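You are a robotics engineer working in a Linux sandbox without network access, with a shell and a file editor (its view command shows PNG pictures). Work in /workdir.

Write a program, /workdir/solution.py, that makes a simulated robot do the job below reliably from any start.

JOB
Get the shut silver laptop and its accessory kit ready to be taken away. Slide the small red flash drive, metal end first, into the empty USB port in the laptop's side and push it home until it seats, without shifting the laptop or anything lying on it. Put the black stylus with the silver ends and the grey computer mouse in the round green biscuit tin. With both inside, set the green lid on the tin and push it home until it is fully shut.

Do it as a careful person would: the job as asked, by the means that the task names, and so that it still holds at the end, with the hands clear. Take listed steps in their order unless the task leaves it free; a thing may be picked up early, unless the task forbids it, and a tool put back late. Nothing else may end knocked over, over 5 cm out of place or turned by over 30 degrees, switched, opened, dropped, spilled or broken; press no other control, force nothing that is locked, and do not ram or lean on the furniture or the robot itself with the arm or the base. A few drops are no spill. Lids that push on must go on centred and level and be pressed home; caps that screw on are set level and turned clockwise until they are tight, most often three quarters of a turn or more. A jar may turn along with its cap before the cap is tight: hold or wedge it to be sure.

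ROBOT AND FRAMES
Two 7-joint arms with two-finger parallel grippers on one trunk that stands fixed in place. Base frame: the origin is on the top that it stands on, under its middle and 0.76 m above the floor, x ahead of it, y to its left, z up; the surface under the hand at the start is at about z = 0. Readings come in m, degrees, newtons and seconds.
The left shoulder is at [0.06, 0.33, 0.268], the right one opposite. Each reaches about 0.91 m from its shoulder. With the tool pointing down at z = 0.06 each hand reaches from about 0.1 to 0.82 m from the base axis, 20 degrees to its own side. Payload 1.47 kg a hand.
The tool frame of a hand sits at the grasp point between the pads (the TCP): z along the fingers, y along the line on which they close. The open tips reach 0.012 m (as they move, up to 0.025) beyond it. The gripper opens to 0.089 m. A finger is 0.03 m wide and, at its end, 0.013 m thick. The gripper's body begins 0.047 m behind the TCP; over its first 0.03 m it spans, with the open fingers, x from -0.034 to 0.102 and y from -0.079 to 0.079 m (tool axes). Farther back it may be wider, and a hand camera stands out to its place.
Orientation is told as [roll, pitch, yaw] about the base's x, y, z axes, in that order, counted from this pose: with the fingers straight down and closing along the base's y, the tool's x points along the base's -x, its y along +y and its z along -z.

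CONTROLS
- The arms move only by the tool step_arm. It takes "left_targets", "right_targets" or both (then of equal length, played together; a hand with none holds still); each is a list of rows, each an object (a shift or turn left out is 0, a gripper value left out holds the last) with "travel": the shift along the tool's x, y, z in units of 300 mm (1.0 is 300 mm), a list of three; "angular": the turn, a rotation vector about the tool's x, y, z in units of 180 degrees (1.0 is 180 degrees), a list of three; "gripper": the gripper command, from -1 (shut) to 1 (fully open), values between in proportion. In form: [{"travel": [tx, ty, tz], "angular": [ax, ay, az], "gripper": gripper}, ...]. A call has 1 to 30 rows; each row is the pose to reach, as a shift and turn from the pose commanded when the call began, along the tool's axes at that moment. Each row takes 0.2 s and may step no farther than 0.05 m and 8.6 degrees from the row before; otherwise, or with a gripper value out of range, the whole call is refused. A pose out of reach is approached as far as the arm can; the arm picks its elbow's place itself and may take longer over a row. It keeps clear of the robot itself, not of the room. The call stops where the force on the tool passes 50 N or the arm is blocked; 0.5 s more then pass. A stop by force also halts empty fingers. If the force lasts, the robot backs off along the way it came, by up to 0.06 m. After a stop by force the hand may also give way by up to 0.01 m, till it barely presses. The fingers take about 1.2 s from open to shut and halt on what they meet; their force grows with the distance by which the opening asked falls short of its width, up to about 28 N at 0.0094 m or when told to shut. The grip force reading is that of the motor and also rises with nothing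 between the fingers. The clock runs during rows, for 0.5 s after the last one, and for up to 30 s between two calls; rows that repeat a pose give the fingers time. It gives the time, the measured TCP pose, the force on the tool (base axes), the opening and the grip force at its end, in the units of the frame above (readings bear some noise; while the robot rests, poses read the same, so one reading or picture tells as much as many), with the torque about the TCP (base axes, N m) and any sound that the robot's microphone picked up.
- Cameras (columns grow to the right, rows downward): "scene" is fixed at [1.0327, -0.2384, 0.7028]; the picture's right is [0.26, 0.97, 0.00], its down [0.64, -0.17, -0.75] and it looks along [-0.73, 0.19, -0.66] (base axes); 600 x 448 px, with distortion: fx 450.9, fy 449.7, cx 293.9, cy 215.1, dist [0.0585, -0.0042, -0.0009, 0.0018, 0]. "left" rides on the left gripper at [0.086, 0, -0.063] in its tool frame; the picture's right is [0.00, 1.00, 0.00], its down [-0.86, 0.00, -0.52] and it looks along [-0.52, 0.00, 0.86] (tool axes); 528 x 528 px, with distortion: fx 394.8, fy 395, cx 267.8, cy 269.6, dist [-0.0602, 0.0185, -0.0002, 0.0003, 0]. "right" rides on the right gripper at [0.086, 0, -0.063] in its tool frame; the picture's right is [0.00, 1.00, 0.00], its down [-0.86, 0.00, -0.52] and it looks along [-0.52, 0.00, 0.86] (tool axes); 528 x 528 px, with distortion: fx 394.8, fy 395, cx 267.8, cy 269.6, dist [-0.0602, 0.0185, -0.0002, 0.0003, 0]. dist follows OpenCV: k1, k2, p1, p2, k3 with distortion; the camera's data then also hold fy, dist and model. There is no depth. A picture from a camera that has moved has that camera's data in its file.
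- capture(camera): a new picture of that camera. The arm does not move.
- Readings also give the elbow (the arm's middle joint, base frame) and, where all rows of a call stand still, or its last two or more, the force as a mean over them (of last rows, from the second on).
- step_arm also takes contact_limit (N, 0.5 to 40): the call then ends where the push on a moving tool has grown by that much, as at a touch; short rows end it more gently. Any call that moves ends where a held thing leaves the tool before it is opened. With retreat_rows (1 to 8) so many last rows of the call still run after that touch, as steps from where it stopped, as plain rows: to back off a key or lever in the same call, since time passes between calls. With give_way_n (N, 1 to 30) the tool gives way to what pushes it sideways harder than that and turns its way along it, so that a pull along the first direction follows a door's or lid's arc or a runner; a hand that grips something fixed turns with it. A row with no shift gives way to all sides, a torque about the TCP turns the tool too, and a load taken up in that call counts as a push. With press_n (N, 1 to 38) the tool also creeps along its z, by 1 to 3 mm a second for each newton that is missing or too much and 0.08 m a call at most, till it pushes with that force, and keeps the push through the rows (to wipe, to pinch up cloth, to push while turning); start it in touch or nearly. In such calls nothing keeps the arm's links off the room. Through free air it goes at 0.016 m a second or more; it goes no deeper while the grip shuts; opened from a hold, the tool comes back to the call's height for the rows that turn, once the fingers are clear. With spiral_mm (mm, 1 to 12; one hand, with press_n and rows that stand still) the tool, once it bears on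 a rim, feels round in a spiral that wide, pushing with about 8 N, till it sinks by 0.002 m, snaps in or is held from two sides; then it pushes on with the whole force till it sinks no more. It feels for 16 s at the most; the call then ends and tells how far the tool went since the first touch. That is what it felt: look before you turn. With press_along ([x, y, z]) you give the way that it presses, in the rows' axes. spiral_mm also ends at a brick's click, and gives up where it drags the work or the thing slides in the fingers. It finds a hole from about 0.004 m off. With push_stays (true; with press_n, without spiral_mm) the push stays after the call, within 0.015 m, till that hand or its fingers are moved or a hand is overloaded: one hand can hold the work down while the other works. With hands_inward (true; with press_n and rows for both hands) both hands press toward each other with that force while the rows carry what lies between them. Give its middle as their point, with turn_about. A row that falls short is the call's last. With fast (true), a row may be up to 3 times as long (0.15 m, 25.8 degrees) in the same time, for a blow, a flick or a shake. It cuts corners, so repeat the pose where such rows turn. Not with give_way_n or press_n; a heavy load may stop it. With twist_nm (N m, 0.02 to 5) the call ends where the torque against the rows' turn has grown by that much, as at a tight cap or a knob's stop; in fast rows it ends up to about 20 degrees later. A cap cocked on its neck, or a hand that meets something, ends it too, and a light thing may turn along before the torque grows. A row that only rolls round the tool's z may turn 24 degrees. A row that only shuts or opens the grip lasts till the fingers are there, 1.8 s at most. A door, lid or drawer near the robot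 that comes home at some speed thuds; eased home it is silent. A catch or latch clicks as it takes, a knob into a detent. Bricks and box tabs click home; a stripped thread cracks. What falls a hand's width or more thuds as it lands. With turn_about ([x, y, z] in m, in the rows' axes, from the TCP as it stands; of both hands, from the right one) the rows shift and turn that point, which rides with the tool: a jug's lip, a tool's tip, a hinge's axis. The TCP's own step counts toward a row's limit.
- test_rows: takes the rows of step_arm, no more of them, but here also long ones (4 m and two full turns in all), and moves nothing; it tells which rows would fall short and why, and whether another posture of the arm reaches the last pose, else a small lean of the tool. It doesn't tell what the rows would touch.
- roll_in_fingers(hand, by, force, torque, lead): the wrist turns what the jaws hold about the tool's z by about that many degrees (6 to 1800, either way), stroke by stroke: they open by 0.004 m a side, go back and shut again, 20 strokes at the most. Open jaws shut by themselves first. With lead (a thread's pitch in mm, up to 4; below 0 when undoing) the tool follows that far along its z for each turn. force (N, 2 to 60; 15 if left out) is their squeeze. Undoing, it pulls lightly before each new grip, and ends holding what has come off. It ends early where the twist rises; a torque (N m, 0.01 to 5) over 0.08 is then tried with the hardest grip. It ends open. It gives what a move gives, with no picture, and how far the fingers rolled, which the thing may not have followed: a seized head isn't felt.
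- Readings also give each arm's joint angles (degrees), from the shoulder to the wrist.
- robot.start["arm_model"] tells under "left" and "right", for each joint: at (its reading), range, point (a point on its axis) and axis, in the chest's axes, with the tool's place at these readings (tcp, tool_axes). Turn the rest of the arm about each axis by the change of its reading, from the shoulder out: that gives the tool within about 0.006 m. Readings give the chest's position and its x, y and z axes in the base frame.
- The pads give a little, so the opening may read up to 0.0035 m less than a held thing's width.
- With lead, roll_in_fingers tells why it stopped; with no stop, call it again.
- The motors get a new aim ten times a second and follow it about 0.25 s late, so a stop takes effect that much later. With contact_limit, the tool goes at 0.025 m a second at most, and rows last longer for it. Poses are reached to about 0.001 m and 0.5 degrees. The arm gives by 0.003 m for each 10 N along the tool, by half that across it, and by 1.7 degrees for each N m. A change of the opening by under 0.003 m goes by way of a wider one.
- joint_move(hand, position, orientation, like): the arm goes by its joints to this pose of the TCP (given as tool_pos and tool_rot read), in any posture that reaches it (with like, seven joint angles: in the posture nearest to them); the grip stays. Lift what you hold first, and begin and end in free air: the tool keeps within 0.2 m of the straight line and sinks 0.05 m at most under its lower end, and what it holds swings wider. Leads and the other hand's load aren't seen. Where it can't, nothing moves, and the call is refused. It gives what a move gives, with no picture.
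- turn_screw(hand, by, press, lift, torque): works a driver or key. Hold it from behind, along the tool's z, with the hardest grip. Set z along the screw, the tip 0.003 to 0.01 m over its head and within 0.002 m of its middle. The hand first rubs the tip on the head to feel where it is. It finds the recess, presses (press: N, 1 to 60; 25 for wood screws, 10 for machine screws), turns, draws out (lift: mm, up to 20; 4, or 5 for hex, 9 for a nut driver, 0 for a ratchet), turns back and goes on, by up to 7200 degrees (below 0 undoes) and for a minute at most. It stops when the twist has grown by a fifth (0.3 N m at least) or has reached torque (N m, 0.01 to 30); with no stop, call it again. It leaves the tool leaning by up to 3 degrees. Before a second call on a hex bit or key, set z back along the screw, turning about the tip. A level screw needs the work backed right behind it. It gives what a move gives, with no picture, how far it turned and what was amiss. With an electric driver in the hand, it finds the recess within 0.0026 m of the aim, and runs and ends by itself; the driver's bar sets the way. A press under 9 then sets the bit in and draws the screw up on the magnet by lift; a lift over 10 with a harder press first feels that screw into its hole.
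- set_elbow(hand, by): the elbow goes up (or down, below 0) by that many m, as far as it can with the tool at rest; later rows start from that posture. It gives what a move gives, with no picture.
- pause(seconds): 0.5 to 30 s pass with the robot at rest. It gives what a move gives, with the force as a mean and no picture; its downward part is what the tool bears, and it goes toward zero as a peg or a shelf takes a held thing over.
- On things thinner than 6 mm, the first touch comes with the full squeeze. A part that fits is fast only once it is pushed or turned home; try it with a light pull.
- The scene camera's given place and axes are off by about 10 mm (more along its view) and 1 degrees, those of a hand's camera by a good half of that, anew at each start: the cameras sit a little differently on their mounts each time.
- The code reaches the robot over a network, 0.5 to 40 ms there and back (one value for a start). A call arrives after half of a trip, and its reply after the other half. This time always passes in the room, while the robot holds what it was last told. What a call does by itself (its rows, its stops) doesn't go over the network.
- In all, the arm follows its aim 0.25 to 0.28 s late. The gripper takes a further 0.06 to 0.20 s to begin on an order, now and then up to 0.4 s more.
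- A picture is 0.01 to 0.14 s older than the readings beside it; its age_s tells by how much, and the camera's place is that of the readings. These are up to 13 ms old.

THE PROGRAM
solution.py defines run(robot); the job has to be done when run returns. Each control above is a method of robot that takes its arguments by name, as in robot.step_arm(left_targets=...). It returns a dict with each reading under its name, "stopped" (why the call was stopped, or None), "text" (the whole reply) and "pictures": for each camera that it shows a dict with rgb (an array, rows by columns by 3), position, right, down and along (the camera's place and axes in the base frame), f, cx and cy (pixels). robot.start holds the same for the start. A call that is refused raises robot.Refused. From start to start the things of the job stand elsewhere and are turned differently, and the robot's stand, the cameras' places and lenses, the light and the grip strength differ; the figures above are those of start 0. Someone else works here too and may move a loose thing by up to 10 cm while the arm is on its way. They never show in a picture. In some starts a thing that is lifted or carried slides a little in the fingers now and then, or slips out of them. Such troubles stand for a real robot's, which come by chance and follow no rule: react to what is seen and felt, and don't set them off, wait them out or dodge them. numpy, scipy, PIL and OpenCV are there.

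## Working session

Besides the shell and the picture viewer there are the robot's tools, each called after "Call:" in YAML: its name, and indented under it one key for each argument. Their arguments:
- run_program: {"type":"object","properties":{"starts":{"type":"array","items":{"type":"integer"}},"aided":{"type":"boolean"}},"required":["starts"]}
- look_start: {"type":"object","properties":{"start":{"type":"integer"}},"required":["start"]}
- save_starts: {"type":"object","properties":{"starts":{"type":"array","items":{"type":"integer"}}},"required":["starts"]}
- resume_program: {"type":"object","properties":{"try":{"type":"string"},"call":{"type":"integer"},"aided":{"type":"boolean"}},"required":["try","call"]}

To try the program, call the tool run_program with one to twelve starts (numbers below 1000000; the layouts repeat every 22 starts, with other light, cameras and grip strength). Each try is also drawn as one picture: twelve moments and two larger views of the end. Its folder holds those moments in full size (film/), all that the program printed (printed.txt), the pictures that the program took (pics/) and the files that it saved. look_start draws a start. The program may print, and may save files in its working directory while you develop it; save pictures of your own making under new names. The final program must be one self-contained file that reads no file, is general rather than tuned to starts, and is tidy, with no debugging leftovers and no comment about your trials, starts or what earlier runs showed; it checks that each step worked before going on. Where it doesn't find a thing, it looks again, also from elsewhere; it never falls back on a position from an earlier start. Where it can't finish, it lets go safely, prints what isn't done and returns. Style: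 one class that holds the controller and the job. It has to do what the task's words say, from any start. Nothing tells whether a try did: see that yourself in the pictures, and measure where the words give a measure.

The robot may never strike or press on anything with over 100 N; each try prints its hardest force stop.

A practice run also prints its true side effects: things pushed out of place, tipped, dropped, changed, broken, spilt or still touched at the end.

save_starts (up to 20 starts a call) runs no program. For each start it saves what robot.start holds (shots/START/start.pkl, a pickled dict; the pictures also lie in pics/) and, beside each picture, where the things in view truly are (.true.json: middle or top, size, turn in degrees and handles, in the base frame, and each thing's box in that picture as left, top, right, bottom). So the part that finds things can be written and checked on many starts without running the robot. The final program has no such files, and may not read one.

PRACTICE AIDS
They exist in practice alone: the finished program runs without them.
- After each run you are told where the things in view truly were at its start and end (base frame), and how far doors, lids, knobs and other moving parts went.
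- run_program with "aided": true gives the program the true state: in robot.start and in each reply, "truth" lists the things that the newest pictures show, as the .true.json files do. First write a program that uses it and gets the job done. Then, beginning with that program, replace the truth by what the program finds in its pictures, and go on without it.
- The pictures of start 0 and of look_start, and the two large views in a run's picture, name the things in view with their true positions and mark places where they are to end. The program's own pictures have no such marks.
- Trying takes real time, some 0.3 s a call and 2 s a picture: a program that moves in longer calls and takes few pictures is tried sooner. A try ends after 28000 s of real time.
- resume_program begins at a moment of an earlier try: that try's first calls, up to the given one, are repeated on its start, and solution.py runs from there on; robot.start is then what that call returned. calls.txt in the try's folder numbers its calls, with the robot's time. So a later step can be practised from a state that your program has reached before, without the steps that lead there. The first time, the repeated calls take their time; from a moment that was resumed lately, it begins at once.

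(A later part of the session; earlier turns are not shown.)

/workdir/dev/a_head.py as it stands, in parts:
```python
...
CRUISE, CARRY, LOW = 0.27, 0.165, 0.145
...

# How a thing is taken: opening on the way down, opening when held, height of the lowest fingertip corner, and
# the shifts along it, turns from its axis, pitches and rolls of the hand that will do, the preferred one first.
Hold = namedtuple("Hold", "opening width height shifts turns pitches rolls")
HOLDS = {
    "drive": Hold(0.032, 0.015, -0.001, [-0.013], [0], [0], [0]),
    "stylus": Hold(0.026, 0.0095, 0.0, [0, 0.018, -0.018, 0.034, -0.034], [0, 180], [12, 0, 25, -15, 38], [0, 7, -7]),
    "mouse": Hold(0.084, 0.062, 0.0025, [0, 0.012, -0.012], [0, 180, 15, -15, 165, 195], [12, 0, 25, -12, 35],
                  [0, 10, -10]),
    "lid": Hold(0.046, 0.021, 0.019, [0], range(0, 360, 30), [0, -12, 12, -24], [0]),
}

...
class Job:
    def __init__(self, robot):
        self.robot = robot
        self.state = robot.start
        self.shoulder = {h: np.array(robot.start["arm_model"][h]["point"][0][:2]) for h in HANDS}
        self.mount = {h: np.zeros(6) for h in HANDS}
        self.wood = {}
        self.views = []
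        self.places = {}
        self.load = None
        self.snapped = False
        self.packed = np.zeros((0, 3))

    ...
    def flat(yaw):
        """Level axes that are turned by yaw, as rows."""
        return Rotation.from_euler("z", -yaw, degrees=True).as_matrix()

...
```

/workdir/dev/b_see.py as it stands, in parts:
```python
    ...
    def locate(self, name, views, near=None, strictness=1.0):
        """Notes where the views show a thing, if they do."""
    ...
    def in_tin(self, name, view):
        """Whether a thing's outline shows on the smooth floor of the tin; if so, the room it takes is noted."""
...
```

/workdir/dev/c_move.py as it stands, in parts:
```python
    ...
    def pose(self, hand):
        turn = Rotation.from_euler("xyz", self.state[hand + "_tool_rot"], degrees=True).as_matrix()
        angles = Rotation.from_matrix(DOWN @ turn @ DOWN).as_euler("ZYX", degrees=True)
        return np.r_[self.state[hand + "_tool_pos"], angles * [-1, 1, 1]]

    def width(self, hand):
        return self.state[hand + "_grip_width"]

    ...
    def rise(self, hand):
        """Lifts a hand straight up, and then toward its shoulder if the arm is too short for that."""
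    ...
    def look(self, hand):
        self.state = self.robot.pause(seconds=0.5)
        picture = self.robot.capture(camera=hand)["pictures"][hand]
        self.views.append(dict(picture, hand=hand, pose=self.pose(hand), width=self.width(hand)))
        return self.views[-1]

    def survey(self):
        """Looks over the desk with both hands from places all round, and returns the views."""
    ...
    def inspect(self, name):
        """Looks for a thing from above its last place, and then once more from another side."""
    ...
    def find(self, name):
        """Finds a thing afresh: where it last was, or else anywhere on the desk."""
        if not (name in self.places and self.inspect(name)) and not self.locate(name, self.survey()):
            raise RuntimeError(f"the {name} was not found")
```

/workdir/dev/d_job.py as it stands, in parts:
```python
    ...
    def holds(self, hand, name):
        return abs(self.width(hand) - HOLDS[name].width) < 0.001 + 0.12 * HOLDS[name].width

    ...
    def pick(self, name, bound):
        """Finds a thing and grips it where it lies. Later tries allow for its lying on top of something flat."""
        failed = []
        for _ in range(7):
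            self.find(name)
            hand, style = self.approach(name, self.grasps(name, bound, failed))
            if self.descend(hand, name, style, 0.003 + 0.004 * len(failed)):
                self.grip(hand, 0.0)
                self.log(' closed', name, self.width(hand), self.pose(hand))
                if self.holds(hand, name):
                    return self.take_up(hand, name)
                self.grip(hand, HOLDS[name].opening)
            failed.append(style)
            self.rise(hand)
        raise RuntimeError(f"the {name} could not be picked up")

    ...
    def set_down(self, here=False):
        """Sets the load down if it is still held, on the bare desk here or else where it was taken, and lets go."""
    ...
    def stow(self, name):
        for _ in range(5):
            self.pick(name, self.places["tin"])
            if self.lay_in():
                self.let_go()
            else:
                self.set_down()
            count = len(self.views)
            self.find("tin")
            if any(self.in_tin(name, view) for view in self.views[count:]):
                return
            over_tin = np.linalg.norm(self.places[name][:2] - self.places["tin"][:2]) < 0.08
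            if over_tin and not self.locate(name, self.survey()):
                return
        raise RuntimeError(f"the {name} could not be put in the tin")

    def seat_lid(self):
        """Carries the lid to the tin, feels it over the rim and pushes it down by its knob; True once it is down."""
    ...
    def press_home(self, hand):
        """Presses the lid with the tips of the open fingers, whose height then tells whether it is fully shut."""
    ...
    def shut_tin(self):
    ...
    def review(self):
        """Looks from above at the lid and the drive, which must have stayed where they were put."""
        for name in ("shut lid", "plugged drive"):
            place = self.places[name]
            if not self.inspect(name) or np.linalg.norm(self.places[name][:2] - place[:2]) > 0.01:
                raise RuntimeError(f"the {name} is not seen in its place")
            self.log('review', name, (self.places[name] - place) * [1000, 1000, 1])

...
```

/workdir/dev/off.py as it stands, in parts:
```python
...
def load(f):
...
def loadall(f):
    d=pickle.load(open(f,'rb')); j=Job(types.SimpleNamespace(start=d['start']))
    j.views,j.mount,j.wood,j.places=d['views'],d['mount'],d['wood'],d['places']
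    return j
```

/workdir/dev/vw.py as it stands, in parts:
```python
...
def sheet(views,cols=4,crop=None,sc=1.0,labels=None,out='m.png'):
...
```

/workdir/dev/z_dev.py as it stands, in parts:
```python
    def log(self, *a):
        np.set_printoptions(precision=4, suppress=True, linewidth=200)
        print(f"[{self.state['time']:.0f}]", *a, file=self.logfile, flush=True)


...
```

```bash
cd /workdir; cat dev/c_move.py dev/z_dev.py dev/vw.py dev/mk.sh dev/final.sh dev/mkx.sh dev/lg*.sh
```

```text
    # ---------------------------------------------------------------- moving

    def pose(self, hand):
        turn = Rotation.from_euler("xyz", self.state[hand + "_tool_rot"], degrees=True).as_matrix()
        angles = Rotation.from_matrix(DOWN @ turn @ DOWN).as_euler("ZYX", degrees=True)
        return np.r_[self.state[hand + "_tool_pos"], angles * [-1, 1, 1]]

    def width(self, hand):
        return self.state[hand + "_grip_width"]

    @staticmethod
    def raised(pose, height):
        return np.r_[pose[:2], height, pose[3:]]

    def polar(self, hand, point):
        """Distance and bearing of a point from a hand's shoulder."""
        dx, dy = point[:2] - self.shoulder[hand]
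        return np.hypot(dx, dy), np.degrees(np.arctan2(dy, dx))

    def twist(self, hand, pose):
        """The roll of the wrist at a pose when the elbow is straight up."""
        return self.wrap(self.polar(hand, pose)[1] - pose[3] + 180.0)

    def stretch(self, hand, point):
        """How awkward a point is for an arm: too near to its shoulder, too far from it, or beside the other arm."""
        radius, clearance = self.polar(hand, point)[0], self.polar(OTHER[hand], point)[0]
        return abs(radius - 0.42) + max(20 * (0.23 - radius), 12 * (radius - 0.63), 12 * (0.245 - clearance), 0)

    def strain(self, hand, pose):
        """How far a pose is from those that the arm reaches with ease."""
        twist = abs(self.twist(hand, pose))
        return self.stretch(hand, pose[:3] - 0.25 * self.axes(pose)[:, 2]) + twist / 900 + max(twist - 160, 0) / 30

    def intrusion(self, points):
        """How deep points lie in the room that is kept free round the arms' columns and the post between them."""
        uprights = [(column, COLUMN_RADIUS + 0.01) for column in self.shoulder.values()] + [(np.zeros(2), POST_RADIUS)]
        return max(max(radius - np.linalg.norm(points[:, :2] - axis, axis=1).min(), 0) for axis, radius in uprights)

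    def divide(self, start, path, step, turn):
        poses = []
        for end in path:
            gap = end - start
            count = int(np.ceil(max(np.linalg.norm(gap[:3]) / step, np.linalg.norm(gap[3:]) / turn, 1)))
            poses += [start + gap * (k + 1) / count for k in range(count)]
            start = end
        return poses

    def rows(self, hand, poses):
        here = self.pose(hand)
        axes, turn, rows = self.axes(here), np.zeros(3), []
        for pose in poses:
            short = Rotation.from_matrix(axes.T @ self.axes(pose)).as_rotvec() / np.pi
            long = short * (1 - 2 / max(np.linalg.norm(short), 1e-9))
            turn = long if np.linalg.norm(long - turn) < np.linalg.norm(short - turn) else short
            rows.append({"travel": ((pose[:3] - here[:3]) @ axes / 0.3).tolist(), "angular": turn.tolist()})
        return rows

    def step(self, hand, rows, **options):
        self.state = self.robot.step_arm(**{hand + "_targets": rows}, **options)
        self.snapped |= "snap" in str(self.state.get("heard"))

    def nearest(self, hand, pose):
        """The same pose, with its yaw counted the short way from the hand's."""
        yaw = self.pose(hand)[3]
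        return np.r_[pose[:3], yaw + self.wrap(pose[3] - yaw), pose[4:]]

    def reaches(self, hand, path, any_posture=False):
        poses = path if any_posture else self.divide(self.pose(hand), path, 0.2, 45.0)
        try:
            text = self.robot.test_rows(**{hand + "_targets": self.rows(hand, poses)})["text"]
        except self.robot.Refused:
            return False
        return "every row is in reach" in text or (any_posture and "another posture of the arm reaches" in text)

    def follow(self, hand, path, step=0.03, **options):
        """Moves along a path; False if the hand was stopped or fell short."""
        poses = self.divide(self.pose(hand), path, step, 7.0)
        while poses:
            lead_in = self.divide(self.pose(hand), [self.nearest(hand, poses[0])], 0.045, 8.0)
            self.step(hand, self.rows(hand, lead_in + poses[1:24]), **options)
            poses = poses[24:]
            if self.state["stopped"] or "out of reach" in self.state["text"]:
                self.log('  stop', hand, self.pose(hand), str(self.state["stopped"])[:90], self.state.get('heard'))
                return False
        return True

    def move(self, hand, pose, step=0.03, **options):
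        return self.follow(hand, [self.nearest(hand, pose)], step, **options)

    def rise(self, hand):
        """Lifts a hand straight up, and then toward its shoulder if the arm is too short for that."""
        if self.pose(hand)[2] < CRUISE - 0.005 and not self.move(hand, self.raised(self.pose(hand), CRUISE)):
            pose = self.raised(self.pose(hand), CRUISE)
            radius = self.polar(hand, pose)[0]
            if not self.state["stopped"] and radius > 0.55:
                pose[:2] += (self.shoulder[hand] - pose[:2]) * 0.1 / radius
            self.move(hand, pose)

    def grip(self, hand, width):
        if width == 0 or abs(self.width(hand) - width) > 0.003:
            self.step(hand, [{"gripper": float(np.clip(2 * width / OPEN - 1, -1, 1))}] * 3)

    def aloof(self, hand, pose):
        """A pose drawn back from the other arm's shoulder, which a move by the joints might graze."""
        lack = max(0.3 - self.polar(OTHER[hand], pose)[0], 0)
        return pose + 0.7 * lack * np.array([1, SIDE[hand], 0, 0, 0, 0])

    def swing(self, hand, pose):
        """Goes by the joints, high over the desk, to the plainest posture for a pose."""
        self.rise(hand)
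        start, end, side = self.aloof(hand, self.pose(hand)), self.aloof(hand, pose), SIDE[hand]
        if not np.allclose(start, self.pose(hand)):
            self.move(hand, start)
        like = [-side * self.polar(hand, end)[1], -10.0, 0.0, 110.0, 0.0, 80.0, -side * self.twist(hand, end)]
        turn = Rotation.from_matrix(self.axes(end) @ DOWN).as_euler("xyz", degrees=True)
        try:
            self.state = self.robot.joint_move(hand=hand, position=end[:3].tolist(), orientation=turn.tolist(),
                                               like=[float(angle) for angle in like])
        except self.robot.Refused:
            self.log('  swing refused', hand, pose)
            return False
        if self.state["stopped"]: self.log('SWING STOPPED blocked', hand, pose, self.pose(hand))  # DEV
        if self.state["stopped"] or np.allclose(end, pose):
            return not self.state["stopped"]
        return self.reaches(hand, [self.nearest(hand, pose)]) and self.move(hand, pose)

    def park(self, hand):
        """Turns an arm out to its own side, where it is in nobody's way."""
        (x, y), side = self.shoulder[hand], SIDE[hand]
        rest = np.array([x + 0.06, y + side * 0.44, 0.34, -side * 95.0, 0, 0])
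        if np.linalg.norm(self.pose(hand)[:3] - rest[:3]) > 0.02 and not self.swing(hand, rest):
            self.swing(hand, np.array([x + 0.36, y, 0.34, 180.0, 0, 0]))
            self.swing(hand, rest)

    def hover(self, hand, pose):
        """Brings a hand to a high pose with the other one out of the way."""
        self.park(OTHER[hand])
        if self.swing(hand, pose):
            return True
        x, y = self.shoulder[hand]
        return (self.reaches(hand, [pose], any_posture=True)
                and self.swing(hand, np.array([x + 0.36, y, 0.34, 180.0, 0, 0])) and self.swing(hand, pose))

    def ways(self, hand, goal, height):
        """Paths to over a goal at a height, round the arm's own foot, one for each way that the wrist can turn."""
        start = self.raised(self.pose(hand), height)
        (near, bearing), (far, heading) = self.polar(hand, start), self.polar(hand, goal)
        sweep = self.wrap(heading - bearing)
        joint = -SIDE[hand] * self.state[hand + "_joint angles"][6]
        twist = joint + self.wrap(self.twist(hand, start) - joint) + sweep
        turns = [self.wrap(goal[3] - start[3]) + full for full in (0, -360, 360)]
        for turn in sorted((t for t in turns if abs(twist - t) < 215), key=lambda t: abs(twist - t) + 0.15 * abs(t)):
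            end = np.r_[goal[:2], height, start[3] + turn, goal[4:]]
            shares = np.linspace(0, 1, int(abs(sweep) // 15) + 2)
            way = start + shares[:, None] * (end - start)
            angles = np.radians(bearing + shares * sweep)
            way[:, :2] = self.shoulder[hand] + ((near + shares * (far - near)) * [np.cos(angles), np.sin(angles)]).T
            yield list(way)

    def carry(self, hand, goals, height=CARRY):
        """Carries what is held to over the first goal that the hand can then go down to, and returns that goal."""
        for goal in goals:
            for way in self.ways(hand, goal, height):
                if self.reaches(hand, way + [self.raised(way[-1], goal[2])]):
                    return goal if self.follow(hand, way) else None
        for goal in goals:
            if (self.reaches(hand, [goal], any_posture=True) and self.hover(hand, self.raised(goal, CRUISE))
                    and self.reaches(hand, [self.nearest(hand, goal)])):
                return goal if self.move(hand, self.raised(goal, height)) else None
        return None

    def lower(self, hand, goal, force=3.0):
        """Goes down to a pose, slowly at the end, or till a touch repeats; tells how far above the pose it ended."""
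        left = self.pose(hand)[2] - goal[2]
        for _ in range(4):
            if left < 0.012 or self.move(hand, self.raised(goal, goal[2] + 0.008), contact_limit=force):
                self.move(hand, goal, 0.0015, contact_limit=force)
            before, left = left, self.pose(hand)[2] - goal[2]
            if left < 0.004 or before - left < 0.003:
                break
        return left

    def press(self, hand, way, force, **options):
        """Pushes along a way in the base frame till the hand goes no farther."""
        self.step(hand, [{}] * 8, press_n=force, press_along=(way @ self.axes(self.pose(hand))).tolist(), **options)
        self.log(' pressed', self.pose(hand), self.state.get("heard"), str(self.state["stopped"])[30:80], [v for k, v in self.state.items() if 'went' in k or k == hand + '_mean force'])

    # ---------------------------------------------------------------- looking

    def look(self, hand):
        self.state = self.robot.pause(seconds=0.5)
        picture = self.robot.capture(camera=hand)["pictures"][hand]
        self.views.append(dict(picture, hand=hand, pose=self.pose(hand), width=self.width(hand)))
        return self.views[-1]

    def survey(self):
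        """Looks over the desk with both hands from places all round, and returns the views."""
        stations = [(0.40, 0.25, 0.30, 85, 10, 0), (0.33, 0.13, 0.34, 180, 0, 0), (0.60, 0.12, 0.34, 170, 20, 0),
                    (0.42, 0.26, 0.27, 180, 10, 18), (0.42, 0.24, 0.27, 265, 0, -15), (0.60, 0.42, 0.36, 190, 20, 0),
                    (0.38, 0.52, 0.34, 180, 5, 0)]
        views = []
        for hand in sorted(HANDS, key=lambda h: -abs(self.pose(h)[1])):
            side = SIDE[hand]
            if self.width(hand) < OPEN - 0.005:
                self.rise(hand)
                self.grip(hand, OPEN)
            for x, y, z, yaw, pitch, roll in stations:
                if self.hover(hand, np.array([x, side * y, z, -side * yaw, pitch, side * roll])):
                    views.append(self.look(hand))
        return views

    def vantages(self, place):
        """Hands and poses from which a camera looks steeply down on a place, the easiest first."""
        options = []
        for hand, twist, pitch in product(HANDS, range(-120, 121, 40), (24, 12, 0)):
            pose = np.array([0, 0, 0.3, self.polar(hand, place)[1] + 180.0 - twist, pitch, 0])
            lens, ray = np.array([[0.086, 0, -0.063], [-0.42, 0, 0.91]]) @ self.axes(pose).T
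            pose[:2] = place[:2] - (lens - ray * (pose[2] + lens[2]) / ray[2])[:2]
            options.append((self.strain(hand, pose) - pitch / 100, hand, pose))
        return [option[1:] for option in sorted(options, key=lambda option: option[0])]

    def inspect(self, name):
        """Looks for a thing from above its last place, and then once more from another side."""
        tried = []
        for hand, pose in self.vantages(self.places[name])[:12]:
            if len(tried) < 2 and all(abs(self.wrap(pose[3] - yaw)) > 60 for yaw in tried) and self.hover(hand, pose):
                self.grip(hand, OPEN)
                if self.locate(name, [self.look(hand)], self.places[name]):
                    return True
                tried.append(pose[3])
        return False

    def find(self, name):
        """Finds a thing afresh: where it last was, or else anywhere on the desk."""
        if not (name in self.places and self.inspect(name)) and not self.locate(name, self.survey()):
            raise RuntimeError(f"the {name} was not found")

    def log(self, *a):
        np.set_printoptions(precision=4, suppress=True, linewidth=200)
        print(f"[{self.state['time']:.0f}]", *a, file=self.logfile, flush=True)


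def run(robot):
    import pickle, traceback
    job = Job(robot)
    job.logfile = open('log.txt', 'w')
    try:
        job.run()
    except Exception:
        traceback.print_exc(file=job.logfile)
        print(traceback.format_exc()[-600:])
    job.logfile.close()
    pickle.dump(dict(views=[{k: v for k, v in w.items() if k != 'mask'} for w in job.views], mount=job.mount, wood=job.wood, places=job.places,
                     start={k: v for k, v in robot.start.items() if k != 'pictures'}), open('all.pkl', 'wb'))
import sys,cv2,numpy as np
from off import *
def sheet(views,cols=4,crop=None,sc=1.0,labels=None,out='m.png'):
    ims=[]
    for k,v in enumerate(views):
        im=v['rgb'][...,::-1].copy() if isinstance(v,dict) else v
        if crop: im=im[crop[1]:crop[3],crop[0]:crop[2]]
        im=cv2.resize(im,None,fx=sc,fy=sc,interpolation=cv2.INTER_AREA if sc<1 else cv2.INTER_CUBIC)
        cv2.putText(im,str(labels[k] if labels else k),(4,16),0,0.5,(0,255,255),1); ims.append(im)
    while len(ims)%cols: ims.append(np.zeros_like(ims[0]))
    cv2.imwrite(out,np.vstack([np.hstack(ims[i:i+cols]) for i in range(0,len(ims),cols)]))
cd /workdir/dev; cat a_head.py b_see.py c_move.py d_job.py z_dev.py > ../solution.py; python3 -m py_compile ../solution.py
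# builds the program without the development lines
cd /workdir/dev
cat a_head.py b_see.py c_move.py d_job.py | grep -v -e '^ *self\.log(' -e '# DEV$' > ../solution.py
printf '\n\ndef run(robot):\n    Job(robot).run()\n' >> ../solution.py
python3 -m py_compile ../solution.py && ! grep -n -e 'log' -e DEV -e 'notes' -e 'why' ../solution.py
# mkx.sh experiment.py : solution = class + experiment
cd /workdir/dev; cat a_head.py b_see.py c_move.py d_job.py > ../solution.py
cat >> ../solution.py <<'F'

    def log(self, *a):
        np.set_printoptions(precision=4, suppress=True, linewidth=200)
        print(f"[{self.state['time']:.0f}]", *a, file=self.logfile, flush=True)


def resume(robot, run):
    import pickle, types
    d = pickle.load(open(f'/workdir/runs/{run}/all.pkl', 'rb'))
    j = Job(types.SimpleNamespace(start=d['start']))
    j.robot, j.state = robot, robot.start
    j.mount, j.wood, j.places = d['mount'], d['wood'], d['places']
    j.logfile = open('log.txt', 'w')
    return j


def keep(j):
    import pickle
    pickle.dump(dict(views=[{k: v for k, v in w.items() if k != 'mask'} for w in j.views], mount=j.mount, wood=j.wood, places=j.places,
                     start={'arm_model': {h: {'point': [np.r_[j.shoulder[h], 0]]} for h in HANDS}}), open('all.pkl', 'wb'))

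F
cat $1 >> ../solution.py; python3 -m py_compile ../solution.py
# brief log: lg.sh run_dir
for d in "$@"; do echo "== $d"; grep -v -e 'locate.*True' -e ' descend' -e 'port score' -e 'closed' -e 'swing refused' -e '\] port' -e 'berth' -e 'lid ref' $d/log.txt | sed 's/np.float64//g; s/array//g; s/  */ /g; s/stopped in row [0-9]* ([a-z]* hand): //; s/the force on the tool changed by as much as was asked.*/TOUCH/; s/\(\.[0-9]\{4\}\)[0-9]*/\1/g' | cut -c1-170; done
# very brief log
for d in "$@"; do echo "== $d"; grep -v -e 'locate.*True' -e ' descend' -e 'port score' -e 'closed' -e 'swing refused' -e '\] port' -e 'berth' -e 'lid ref' -e 'TOUCH' -e 'as much as was asked' -e ' pressed \[' -e 'review' -e '  lowered' -e 'lid felt' $d/log.txt | sed 's/np.float64//g; s/array//g; s/  */ /g; s/stopped in row [0-9]* ([a-z]* hand): //; s/\(\.[0-9]\{4\}\)[0-9]*/\1/g; s/\(approach.*)) \).*/\1/; s/\(at port: slide [^[]*\).*/\1/; s/\(depth [0-9.-]*\) \[.*/\1/' | cut -c1-130; done
# only what is unusual
for d in "$@"; do echo "== $d $(grep -c '\] approach' $d/log.txt) approaches"; grep -e 'left the tool' -e 'set down' -e 'False \[' -e 'False None' -e TROUBLE -e Error -e 'lid pushed' -e 'lid pressed' -e 'draw clear' -e 'in tin [a-z]* 0\.[0-8]' -e 'out of reach' -e blocked -e 'passed' $d/log.txt | sed 's/  */ /g; s/stopped in row [0-9]* ([a-z]* hand): //; s/\(\.[0-9]\{4\}\)[0-9]*/\1/g; s/; the commanded pose is now the//' | cut -c1-110; done
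```

View /workdir/runs/034_start1060/film.png

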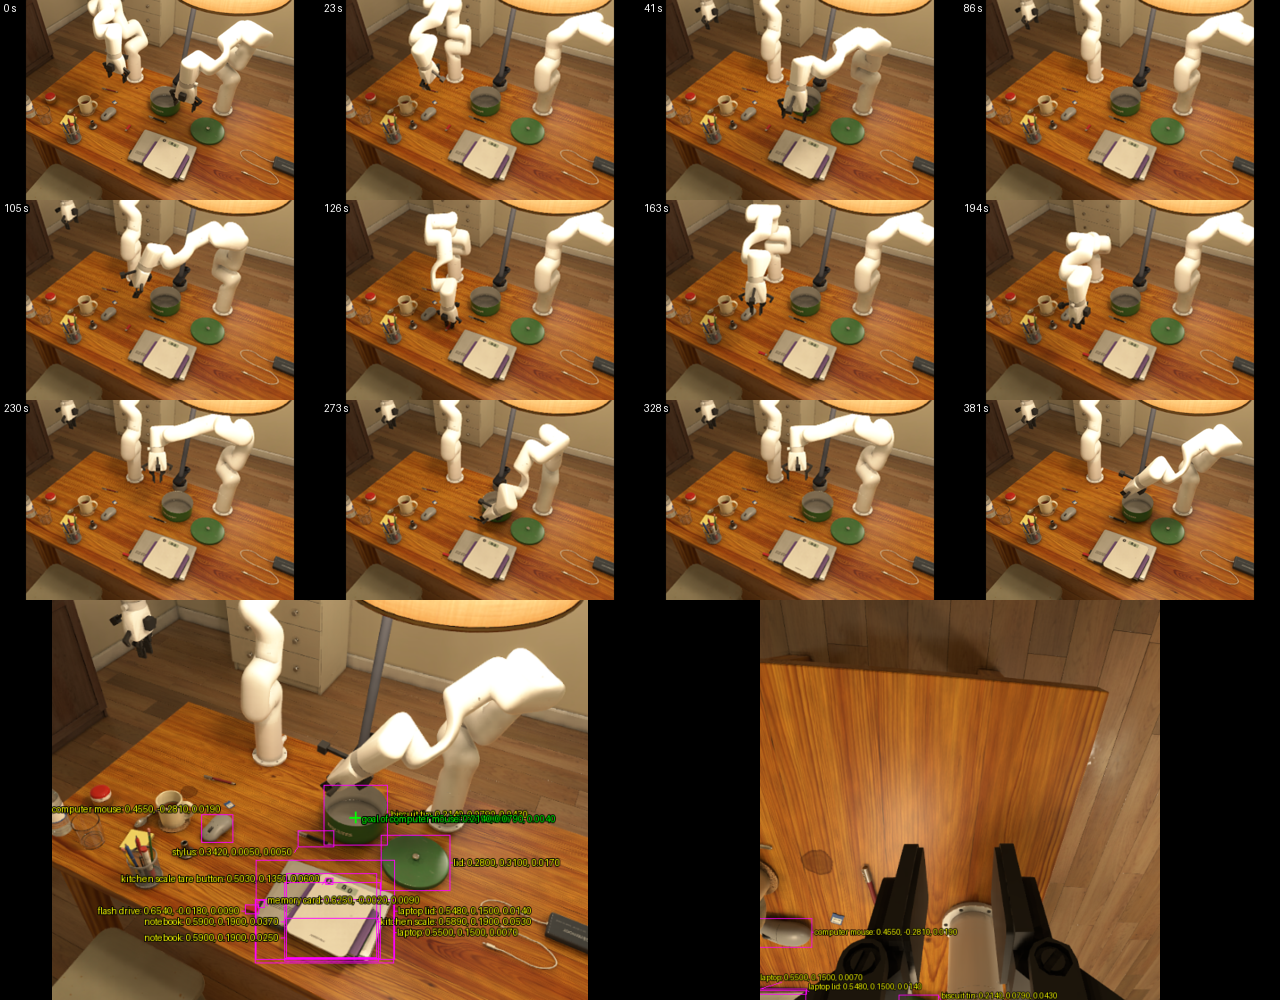

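```bash
cd /workdir/dev; cat off.py; cat > e18.py <<'E'
from vw import *
j=loadall('../runs/034_start1060/all.pkl')
print(type(j))
V=j.views
print(len(V))
for k,v in enumerate(V): print(k,v['hand'],np.round(v['pose'],3))
E
python3 e18.py | tail -32
```

```text
import pickle,glob,sys,re,time,types,numpy as np,cv2
np.set_printoptions(precision=2,suppress=True,linewidth=190)
sys.path.insert(0,'/workdir/dev')
src=''.join(open(f).read() for f in sorted(glob.glob('/workdir/dev/[a-h]_*.py')))
exec(compile(src,'sol','exec'))
Job.log=lambda self,*a: print(*a) if getattr(self,'verbose',0) else None
def load(f):
    d=pickle.load(open(f,'rb')); x,T=pickle.load(open(f.replace('survey','cal'),'rb'))
    j=Job(types.SimpleNamespace(start=d['start'])); j.views=d['views'][2:]
    j.mount=dict(zip(HANDS,x.reshape(2,6)))
    for h in HANDS:
        allp=np.concatenate([v['rgb'][::4,::4].reshape(-1,3) for v in j.views if v['hand']==h]); hsv=cv2.cvtColor(allp[None],cv2.COLOR_RGB2HSV)[0]
        j.wood[h]=np.median(allp[(hsv[:,1]>130)&(hsv[:,0]<25)&(hsv[:,2]>40)],0)+3
    P={}
    for n,k,o in (('tin','biscuit tin',0),('lid','lid',0),('laptop','laptop',0),('mouse','computer mouse',90),('stylus','stylus',0),('drive','flash drive',90)):
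        P[n]=np.r_[T[k]['centre'][:2],T[k]['yaw']+o]
    P['drive'][0]-=0.006
    return j,P
def loadall(f):
    d=pickle.load(open(f,'rb')); j=Job(types.SimpleNamespace(start=d['start']))
    j.views,j.mount,j.wood,j.places=d['views'],d['mount'],d['wood'],d['places']
    return j
9 left [   0.6     0.12    0.34 -170.     19.8     0.  ]
10 left [  0.42   0.26   0.27 179.9   10.1   18.2 ]
11 left [  0.42   0.24   0.27  95.1    0.   -15.1 ]
12 left [  0.6    0.42   0.36 170.1   20.    -0.3 ]
13 left [   0.38    0.52    0.34 -180.      4.9    -0.3 ]
14 right [  0.57  -0.06   0.12  95.   -20.    -0.1 ]
15 left [  0.45  -0.08   0.3  133.1   24.1   -0.  ]
16 right [ 0.47 -0.12  0.15 -0.1  -0.1   0.1 ]
17 right [ 0.47 -0.12  0.03 -0.1   0.    0.1 ]
18 right [ 0.47 -0.12  0.03 -0.1   0.    0.1 ]
19 right [ 0.66 -0.07  0.03 94.9  -0.2  -0.4 ]
20 right [   0.61   -0.08    0.3  -156.     23.9    -0.1 ]
21 right [ 0.66 -0.06  0.14 95.3  -0.   -0.1 ]
22 right [ 0.66 -0.07  0.03 95.3   0.    0.  ]
23 right [ 0.66 -0.07  0.03 95.3   0.    0.  ]
24 right [ 0.66 -0.07  0.03 94.8   0.    0.  ]
25 left [ 0.37  0.05  0.3  51.3  24.2  -0.1 ]
26 left [   0.3    -0.02    0.3  -148.9    23.9     0.2 ]
27 left [ 0.34  0.05  0.14 91.3  37.8  -7.  ]
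28 left [   0.3    -0.02    0.3  -149.2    23.9    -0.1 ]
29 left [ 0.34  0.05  0.14 90.9  25.   -7.1 ]
30 left [   0.3    -0.02    0.3  -149.4    24.1     0.1 ]
31 left [ 0.34  0.05  0.14 91.3  38.   -7.1 ]
32 left [   0.3    -0.02    0.3  -149.     24.     -0.2 ]
33 left [ 0.34  0.05  0.14 91.   25.1  -6.9 ]
34 left [ 0.37  0.04  0.3  50.7  24.   -0.1 ]
35 left [ 0.34  0.05  0.14 91.   24.7  -6.9 ]
36 left [   0.3    -0.02    0.3  -149.2    24.2     0.  ]
37 right [  0.34  -0.04   0.14 -88.9   37.9    7.  ]
38 right [  0.35  -0.04   0.03 -88.3   37.9    6.9 ]
39 left [   0.3    -0.02    0.3  -149.     23.8     0.  ]
40 left [ 0.34  0.05  0.14 90.2  38.3  -7.  ]
```

```bash
cd /workdir/dev; cat > e18.py <<'E'
from vw import *
j=loadall('../runs/034_start1060/all.pkl')
V=j.views
ks=[15,25,26,27,28,36,37,38]
sheet([V[k] for k in ks],4,None,0.75,ks)
E
python3 e18.py; cat ../runs/034_start1060/printed.txt; sed -n '/^1[0-9][0-9]\b/p' ../runs/034_start1060/calls.txt | head -5; head -5 ../runs/034_start1060/calls.txt
```

```text
Stopped because the stylus could not be picked up. Not done: put the stylus in the tin, put the mouse in the tin, shut the tin, confirm the result.
100 180.0 s test_rows
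101 180.9 s step_arm
102 182.0 s step_arm
103 183.1 s pause
104 183.1 s capture
1 4.0 s joint_move
2 9.7 s joint_move
3 10.8 s pause
4 10.8 s capture
5 13.1 s joint_move
```

View /workdir/dev/m.png

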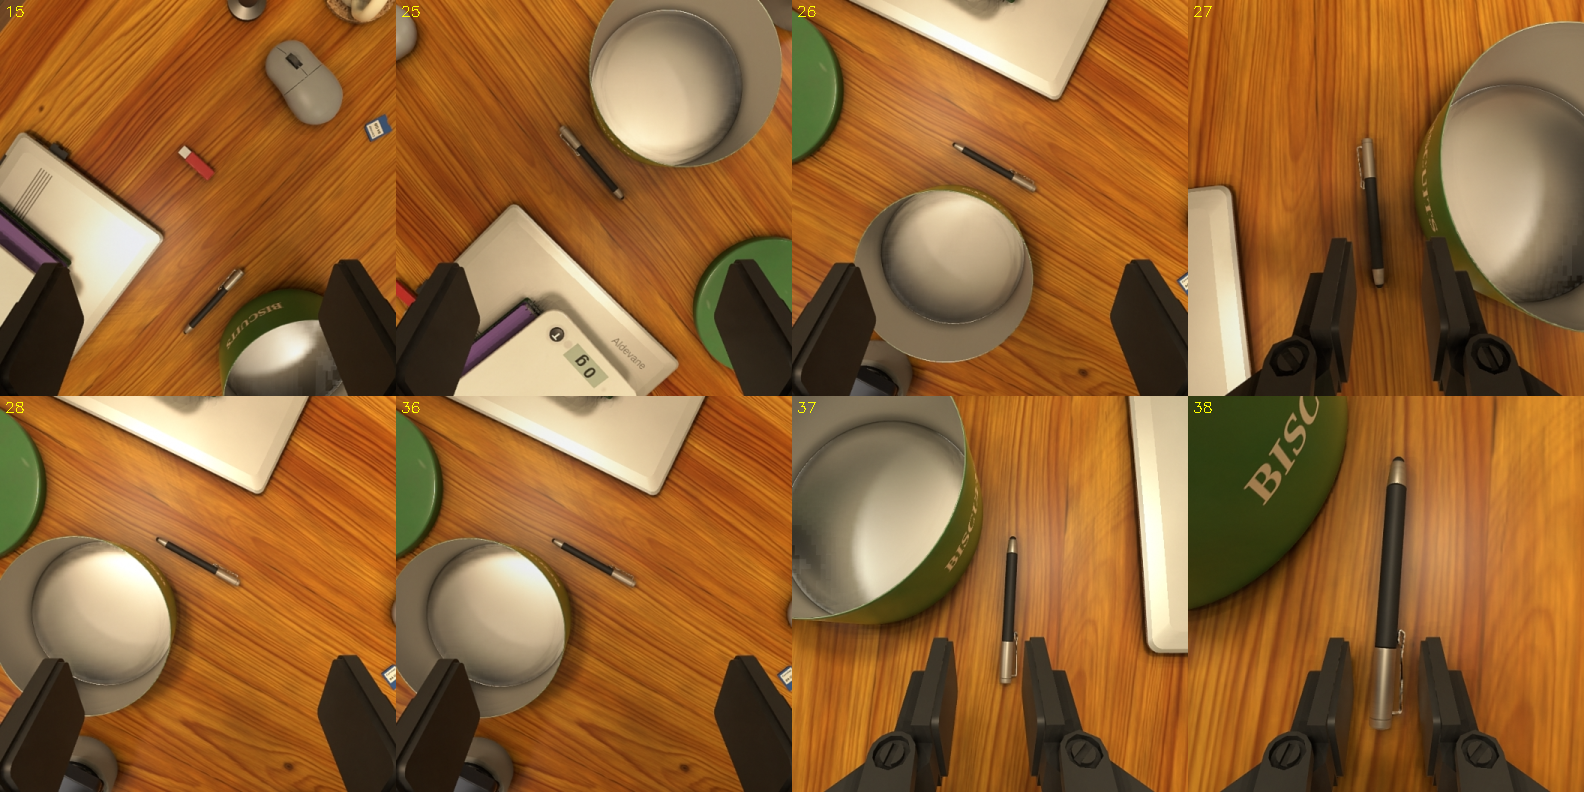

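```bash
cd /workdir/dev; mkdir -p old/v20; cp [a-d]_*.py z_dev.py old/v20/; cat > e19.py <<'E'
# how the tin is located in the LOW views of picks
from vw import *
import sys
from multiprocessing import Pool
def one(d):
    j=loadall(d+'/all.pkl'); out=[]
    first=j.views[:14]
    j.locate('tin',first); t0=j.places['tin'].copy()
    for k,v in enumerate(j.views):
        if k<14: continue
        low=abs(v['pose'][2]-0.145)<0.003
        if not low: continue
        j.places['tin']=t0.copy()
        t=time.time()
        ok=j.locate('tin',[v],t0)
        if ok: out.append((k,np.round((j.places['tin']-t0)[:2]*1000,1).tolist(),j.notes, round(time.time()-t,2)))
    return d,out
if __name__=='__main__':
    ds=sorted(glob.glob('../runs/034_*')+glob.glob('../runs/030_*')+glob.glob('../runs/029_*'))
    with Pool(4) as p:
        for d,out in p.imap(one,ds):
            print(d[8:],[(k,s,n[:2]) for k,s,n,t in out])
E
time python3 e19.py 2>&1 | cut -c1-330
```

```text
029_start1013 []
029_start1014 []
029_start1015 []
029_start1019 []
029_start1020 []
029_start1021 []
029_start1022 []
029_start1024 []
029_start1026 []
029_start1027 []
029_start1029 []
029_start1033 []
030_start1034 []
030_start1036 []
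030_start1040 []
030_start1041 []
030_start1042 []
030_start1043 []
030_start1046 []
030_start1047 []
030_start1048 []
030_start1049 []
030_start1051 []
030_start1053 []
034_start1057 []
034_start1058 []
034_start1059 []
034_start1060 [(27, [-0.5, -1.0], ['0.62/0.62']), (37, [5.8, 87.2], ['0.41/0.60'])]
034_start1061 []
034_start1064 []
034_start1066 []
034_start1067 []
034_start1072 []
034_start1074 []
034_start1076 []
034_start1077 []
real	0m55.698s
user	1m36.512s
sys	0m9.924s
```

```bash
cd /workdir/dev; python3 - <<'E'
import re
def sub(f,a,b):
    s=open(f).read(); assert s.count(a)==1,(f,a,s.count(a)); open(f,'w').write(s.replace(a,b))
sub('a_head.py','''# How a thing is taken: opening on the way down, opening when held, height of the lowest fingertip corner, and
# the shifts along it, turns from its axis, pitches and rolls of the hand that will do, the preferred one first.
Hold = namedtuple("Hold", "opening width height shifts turns pitches rolls")
HOLDS = {
    "drive": Hold(0.032, 0.015, -0.001, [-0.013], [0], [0], [0]),
    "stylus": Hold(0.026, 0.0095, 0.0, [0, 0.018, -0.018, 0.034, -0.034], [0, 180], [12, 0, 25, -15, 38], [0, 7, -7]),
    "mouse": Hold(0.084, 0.062, 0.0025, [0, 0.012, -0.012], [0, 180, 15, -15, 165, 195], [12, 0, 25, -12, 35],
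                  [0, 10, -10]),
    "lid": Hold(0.046, 0.021, 0.019, [0], range(0, 360, 30), [0, -12, 12, -24], [0]),
}''','''# How a thing is taken: opening on the way down, opening when held and how much that may differ (the stylus has a
# clip), height of the lowest fingertip corner, and the shifts along it, turns from its axis, pitches and rolls of
# the hand that will do, the preferred one first.
Hold = namedtuple("Hold", "opening width spread height shifts turns pitches rolls")
HOLDS = {
    "drive": Hold(0.032, 0.015, 0.0028, -0.001, [-0.013], [0], [0], [0]),
    "stylus": Hold(0.026, 0.0095, 0.005, 0.0, [0, 0.018, -0.018, 0.034, -0.034], [0, 180], [12, 0, 25, -15, 38],
                   [0, 7, -7]),
    "mouse": Hold(0.084, 0.062, 0.0085, 0.0025, [0, 0.012, -0.012], [0, 180, 15, -15, 165, 195], [12, 0, 25, -12, 35],
                  [0, 10, -10]),
    "lid": Hold(0.046, 0.021, 0.0035, 0.019, [0], range(0, 360, 30), [0, -12, 12, -24], [0]),
}''')
sub('d_job.py','< 0.001 + 0.12 * HOLDS[name].width','< HOLDS[name].spread')
sub('c_move.py','''        """Looks over the desk with both hands from places all round, and returns the views."""''',
 '''        """Looks over the desk with both hands from places all round; these views replace all earlier ones."""''')
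sub('c_move.py','''        views = []
        for hand in sorted''','''        self.views = []
        for hand in sorted''')
sub('c_move.py','''                    views.append(self.look(hand))
        return views''','''                    self.look(hand)
        return self.views[:]''')
sub('c_move.py','''        self.views.append(dict(picture, hand=hand, pose=self.pose(hand), width=self.width(hand)))
''','''        self.views.append(dict(picture, hand=hand, pose=self.pose(hand), width=self.width(hand)))
        self.kept = getattr(self, 'kept', []) + self.views[-1:]  # DEV
''')
sub('c_move.py','''        """Finds a thing afresh: where it last was, or else anywhere on the desk."""
        if not (name in self.places and self.inspect(name)) and not self.locate(name, self.survey()):
            raise RuntimeError(f"the {name} was not found")''','''        """Finds a thing afresh, where it last was or else anywhere on the desk, and returns the views that did."""
        if name in self.places and self.inspect(name):
            return self.views[-1:]
        if self.locate(name, self.survey()):
            return self.views[:]
        raise RuntimeError(f"the {name} was not found")''')
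sub('d_job.py','''            count = len(self.views)
            self.find("tin")
            if any(self.in_tin(name, view) for view in self.views[count:]):''','''            if any(self.in_tin(name, view) for view in self.find("tin")):''')
sub('d_job.py','''        """Finds a thing and grips it where it lies. Later tries allow for its lying on top of something flat."""
        failed = []
        for _ in range(7):
            self.find(name)
''','''        """Finds a thing and grips it where it lies.

        Later tries take a new look at what stands round it, and allow for its lying on top of something flat.
        """
        failed = []
        for _ in range(7):
            if failed:
                self.survey()
                self.find("tin")
            self.find(name)
''')
sub('z_dev.py','for w in job.views]','for w in job.kept]')
sub('mkx.sh','for w in j.views]','for w in j.kept]')
E
grep -n 'bound' d_job.py; grep -n "self.views" *_*.py | grep -v '^e'; sh mk.sh
```

```text
27:    def grasps(self, name, bound, failed):
28:        """Hands and styles for taking a thing to where it is bound, the best first and unlike those that failed."""
41:            options += [(cost + self.strain(hand, pose) + self.stretch(hand, bound), hand, style) for hand in HANDS]
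101:    def pick(self, name, bound):
112:            hand, style = self.approach(name, self.grasps(name, bound, failed))
a_head.py:74:        self.views = []
b_see.py:63:        for number, view in enumerate(self.views):
b_see.py:86:            cameras = [self.camera(view, mounts.reshape(2, 6)[HANDS.index(view["hand"])]) for view in self.views]
c_move.py:194:        self.views.append(dict(picture, hand=hand, pose=self.pose(hand), width=self.width(hand)))
c_move.py:195:        self.kept = getattr(self, 'kept', []) + self.views[-1:]  # DEV
c_move.py:196:        return self.views[-1]
c_move.py:203:        self.views = []
c_move.py:212:        return self.views[:]
c_move.py:238:            return self.views[-1:]
c_move.py:240:            return self.views[:]
d_job.py:11:        for view in self.views:
```

Call:
run_program:
  starts: [1060]

```text
start 1060: the program ran to its end; ended at 367 s after 211 calls; force stops 0; side effects: none; picture: runs/035_start1060/film.png
truly, at the start (base frame, m): stylus middle [0.343, 0.005, 0.005], turned -88.0 degrees; tin top [0.208, -0.008, 0.004], turned 83.0 degrees; computer mouse middle [0.455, -0.281, 0.019], turned -98.0 degrees; biscuit tin middle [0.208, -0.008, 0.043], turned 83.0 degrees; kitchen scale tare button middle [0.503, 0.135, 0.06], slid to -0.0 (shut 0.0, open 0.002); kitchen scale middle [0.589, 0.19, 0.053], turned -90.0 degrees; notebook middle [0.59, 0.19, 0.037], turned 0.0 degrees; laptop lid middle [0.548, 0.15, 0.014], turned to -0.0 degrees (shut 0.0, open 105.0); notebook middle [0.59, 0.19, 0.025], turned 0.0 degrees; laptop middle [0.55, 0.15, 0.007], turned -85.0 degrees; flash drive middle [0.486, -0.12, 0.004], turned -90.0 degrees; lid middle [0.28, 0.31, 0.017], turned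 -90.0 degrees; memory card middle [0.342, -0.315, 0.001], turned -20.0 degrees; mug middle [0.48, -0.41, 0.053], turned 115.0 degrees; stylus stand middle [0.575, -0.31, 0.025], turned -90.0 degrees; pencil middle [0.669, -0.344, 0.089], turned -9.0 degrees
truly, at the end (base frame, m): biscuit tin middle [0.208, -0.007, 0.043], turned 83.0 degrees; memory card middle [0.625, -0.002, 0.009], turned 5.0 degrees; flash drive middle [0.654, -0.018, 0.009], turned 5.0 degrees; kitchen scale tare button middle [0.503, 0.135, 0.06], slid to -0.0 (shut 0.0, open 0.002); kitchen scale middle [0.589, 0.19, 0.053], turned -90.0 degrees; laptop lid middle [0.548, 0.15, 0.014], turned to -0.0 degrees (shut 0.0, open 105.0); notebook middle [0.59, 0.19, 0.037], turned 0.0 degrees; laptop middle [0.55, 0.15, 0.007], turned -85.0 degrees; notebook middle [0.59, 0.19, 0.025], turned 0.0 degrees; pencil middle [0.669, -0.344, 0.089], turned -9.0 degrees; pen middle [0.719, -0.328, 0.075], turned -132.0 degrees; marker pen middle [0.697, -0.333, 0.072], turned 37.0 degrees; power bank middle [0.315, 0.77, 0.012], turned -90.0 degrees; pencil middle [0.732, -0.355, 0.089], turned 170.0 degrees; stylus stand middle [0.575, -0.31, 0.025], turned -90.0 degrees; pen middle [0.683, -0.372, 0.075], turned 49.0 degrees
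truly, parts that move: kitchen scale tare button slides from 0 (shut) to 2 (open) mm: -0 at the start, -0 to -0 on the way, -0 at the end; laptop lid turns from 0 (shut) to 105 (open) degrees: -0 at the start, -0 to -0 on the way, -0 at the end; kitchen timer dial turns from 0 (shut) to 355 (open) degrees: 0 at the start, 0 to 0 on the way, 0 at the end
The drive is plugged in, and the tin is shut with the stylus and the mouse inside.
```

```bash
cd /workdir; awk '$2>214 && $2<234' runs/034_start1060/calls.txt; cat dev/x1.py; sh dev/lg2.sh runs/035_start1060
```

```text
118 215.7 s joint_move
119 215.7 s test_rows
120 217.2 s step_arm
121 218.2 s pause
122 218.2 s capture
123 222.9 s step_arm
124 223.8 s step_arm
125 225.8 s step_arm
126 229.9 s joint_move
127 232.1 s step_arm
128 233.1 s pause
129 233.1 s capture
def run(robot):
    j = resume(robot, '030_start1042'); h = 'right'
    port = np.array([0.6516, -0.0543, 94.9809]); F = j.flat(port[2]); inward = F[0]
    plug = np.array([-0.045, 0.00008, 0.0283 - 0.0035])
    def miss():
        p = j.pose(h)
        return F @ (p[:3] + j.axes(p) @ plug - j.spot(port, [0, 0, PORT_HEIGHT])) * 1000
    j.log('start', miss(), j.pose(h), j.state[h + '_ft_force'], j.state[h + '_torque'])
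    for force in (7.0, 9.0, 11.0):
        j.press(h, inward, force)
        j.log(force, miss(), j.state[h + '_torque'])
        if j.snapped: break
== runs/035_start1060
[113] approach drive right (-0.013, 0, 0, 0) ((0.26), (0.8), (0.083), 0) [ 34. -4. -6. 114. -0. 70. -152.]
[145] at port: slide -0.3917 1.1326 aside 0.6777 
[145] set down drive True 0.0151
[162] approach drive right (-0.013, 0, 0, 0) ((0.19), (0.0), (0.285), 0) [ 27. 40. -5. 53. 3. 87. 108.]
[179] at port: slide -0.5061 -0.3688 aside 0.6059 
[183] depth 0.0116
[195] locate stylus False [ 0.3406 0.0104 91.663 ]
[209] approach stylus left (0.034, 0, 25, -7) ((1.67), (2.0), (0.006), 0) [ 44. -22. -10. 136. 24. 59. -68.]
[243] in tin stylus 0.99 [-0.038 0.007 60. ]
[259] approach mouse right (0, 0, 12, 0) ((0.06), (0.7), (0.16), 0) [ 26. -25. -15. 137. -13. 57. 28.]
[298] in tin mouse 0.93 [ 0.014 0.003 52. ]
[320] approach lid left (0, 180, 0, 0) ((0.0), (0.0), (0.162), 0) [ 5. -54. 0. 151. 0. 83. 5.]
[340] lid lowered [-0.0002 0.0019 0.0061 0. -0.1 0. ] False
[342] lid pushed [ 0.0004 0.0013 -0.0001 0. 0. 0. ] True
[348] lid pressed 0.0005
```

```bash
cd /workdir/dev; cat > x2.py <<'E'
def run(robot):
    j = resume(robot, '034_start1060')
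    j.places['tin'] = np.array([0.2079, -0.0072, 0.0])
    j.rise('left'); j.survey(); j.find('tin')
    j.stow('stylus'); j.stow('mouse'); j.shut_tin(); j.review()
    keep(j)
E
sh mkx.sh x2.py
```

```text
(no output)
```

Call:
resume_program:
  try: "034_start1060"
  call: 124

```text
start 1060: the program ran to its end; ended at 438 s after 146 calls; force stops 0; side effects: none; picture: runs/036_start1060/film.png
truly, at the start (base frame, m): stylus middle [0.343, 0.005, 0.005], turned -88.0 degrees; tin top [0.208, -0.008, 0.004], turned 83.0 degrees; computer mouse middle [0.455, -0.281, 0.019], turned -98.0 degrees; biscuit tin middle [0.208, -0.008, 0.043], turned 83.0 degrees; kitchen scale tare button middle [0.503, 0.135, 0.06], slid to -0.0 (shut 0.0, open 0.002); kitchen scale middle [0.589, 0.19, 0.053], turned -90.0 degrees; notebook middle [0.59, 0.19, 0.037], turned 0.0 degrees; laptop lid middle [0.548, 0.15, 0.014], turned to -0.0 degrees (shut 0.0, open 105.0); notebook middle [0.59, 0.19, 0.025], turned 0.0 degrees; laptop middle [0.55, 0.15, 0.007], turned -85.0 degrees; flash drive middle [0.486, -0.12, 0.004], turned -90.0 degrees; lid middle [0.28, 0.31, 0.017], turned -90.0 degrees; memory card middle [0.342, -0.315, 0.001], turned -20.0 degrees; mug middle [0.48, -0.41, 0.053], turned 115.0 degrees; stylus stand middle [0.575, -0.31, 0.025], turned -90.0 degrees; pencil middle [0.669, -0.344, 0.089], turned -9.0 degrees
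truly, at the end (base frame, m): biscuit tin middle [0.218, 0.078, 0.043], turned 83.0 degrees; memory card middle [0.625, -0.002, 0.009], turned 5.0 degrees; flash drive middle [0.654, -0.018, 0.009], turned 5.0 degrees; kitchen scale tare button middle [0.503, 0.135, 0.06], slid to -0.0 (shut 0.0, open 0.002); kitchen scale middle [0.589, 0.19, 0.053], turned -90.0 degrees; laptop lid middle [0.548, 0.15, 0.014], turned to -0.0 degrees (shut 0.0, open 105.0); notebook middle [0.59, 0.19, 0.037], turned 0.0 degrees; laptop middle [0.55, 0.15, 0.007], turned -85.0 degrees; notebook middle [0.59, 0.19, 0.025], turned 0.0 degrees; pencil middle [0.669, -0.344, 0.089], turned -9.0 degrees; pen middle [0.719, -0.328, 0.075], turned -132.0 degrees; marker pen middle [0.697, -0.333, 0.072], turned 37.0 degrees; power bank middle [0.315, 0.77, 0.012], turned -90.0 degrees; pencil middle [0.732, -0.355, 0.089], turned 170.0 degrees; stylus stand middle [0.575, -0.31, 0.025], turned -90.0 degrees; pen middle [0.683, -0.372, 0.075], turned 49.0 degrees
truly, parts that move: kitchen scale tare button slides from 0 (shut) to 2 (open) mm: -0 at the start, -0 to -0 on the way, -0 at the end; laptop lid turns from 0 (shut) to 105 (open) degrees: -0 at the start, -0 to -0 on the way, -0 at the end; kitchen timer dial turns from 0 (shut) to 355 (open) degrees: 0 at the start, 0 to 0 on the way, 0 at the end
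```

```bash
cd /workdir; sh dev/lg.sh runs/036_start1060
```

```text
== runs/036_start1060
[296] approach stylus right (-0.034, 180, 12, 0) ((0.51), (0.0), (0.01), 0) [ 32. -20. 9. 132. 14. 61. -57.]
[321] lowered 9.4837e-05 0.0131
[330] in tin stylus 1.0 [ -0.007 0.017 104. ]
[342] approach mouse right (0, 0, 12, 0) ((0.06), (0.7), (0.228), 0) [ 25. -25. -14. 137. -12. 57. 28.]
[368] stop right [ 0.2343 0.0937 0.039 -129. 12.4 -0.2 ] TOUCH
[369] stop right [ 0.2333 0.0934 0.0386 -129. 12.4 -0.2 ] TOUCH
[369] lowered 0.0086 0.0629
[379] in tin mouse 0.94 [ 0.022 0.015 52. ]
[394] approach lid left (0, 180, 0, 0) ((0.0), (0.0), (0.074), 0) [ 5. -54. 0. 151. 0. 83. 5.]
[413] lid lowered [ 0.0024 -0.0003 0.0059 -0.2 -0.1 -0.1 ] False
[415] pressed [ 0.2185 0.0776 0.1161 179.8 0.1 -0.1 ] snap [[-6.03, 1.94, 10.77]]
[415] lid pushed [ 0.0022 -0.0014 -0.0002 -0.2 -0.1 -0.2 ] True
[419] stop left [ 0.2186 0.0779 0.1127 179.8 0.1 0. ] TOUCH
[419] lid felt 0.0009
[421] pressed [ 0.2187 0.0776 0.1122 179.8 0.1 0. ] None [[-5.84, 2.13, 15.11]]
[421] lid pressed 0.0004
[434] review shut lid [ 1.9656 -0.0727 -0.0001]
[438] review plugged drive [ 0.4721 0.2227 -0.2572]
```

```bash
cd /workdir; awk '$2>294 && $2<312' runs/035_start1060/calls.txt; cd dev; cat > x2.py <<'E'
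def run(robot):
    j = resume(robot, '035_start1060')
    j.places['lid'] = np.array([0.2807, 0.3097, 0.0])
    j.survey(); j.find('tin')
    j.pick('lid', j.places['tin'])
    j.places['tin'] = j.places['tin'] + [0.05, 0.035, 0]
    ok = j.seat_lid() and j.press_home(j.load.hand)
    j.log('ok', ok)
    if not ok:
        j.set_down(); j.find('tin'); j.shut_tin(); j.review()
    keep(j)
E
sh mkx.sh x2.py
```

```text
170 296.9 s joint_move
171 297.9 s pause
172 297.9 s capture
173 302.3 s joint_move
174 305.9 s joint_move
175 305.9 s test_rows
176 306.8 s step_arm
177 308.3 s step_arm
178 309.3 s pause
179 309.3 s capture
180 310.8 s step_arm
```

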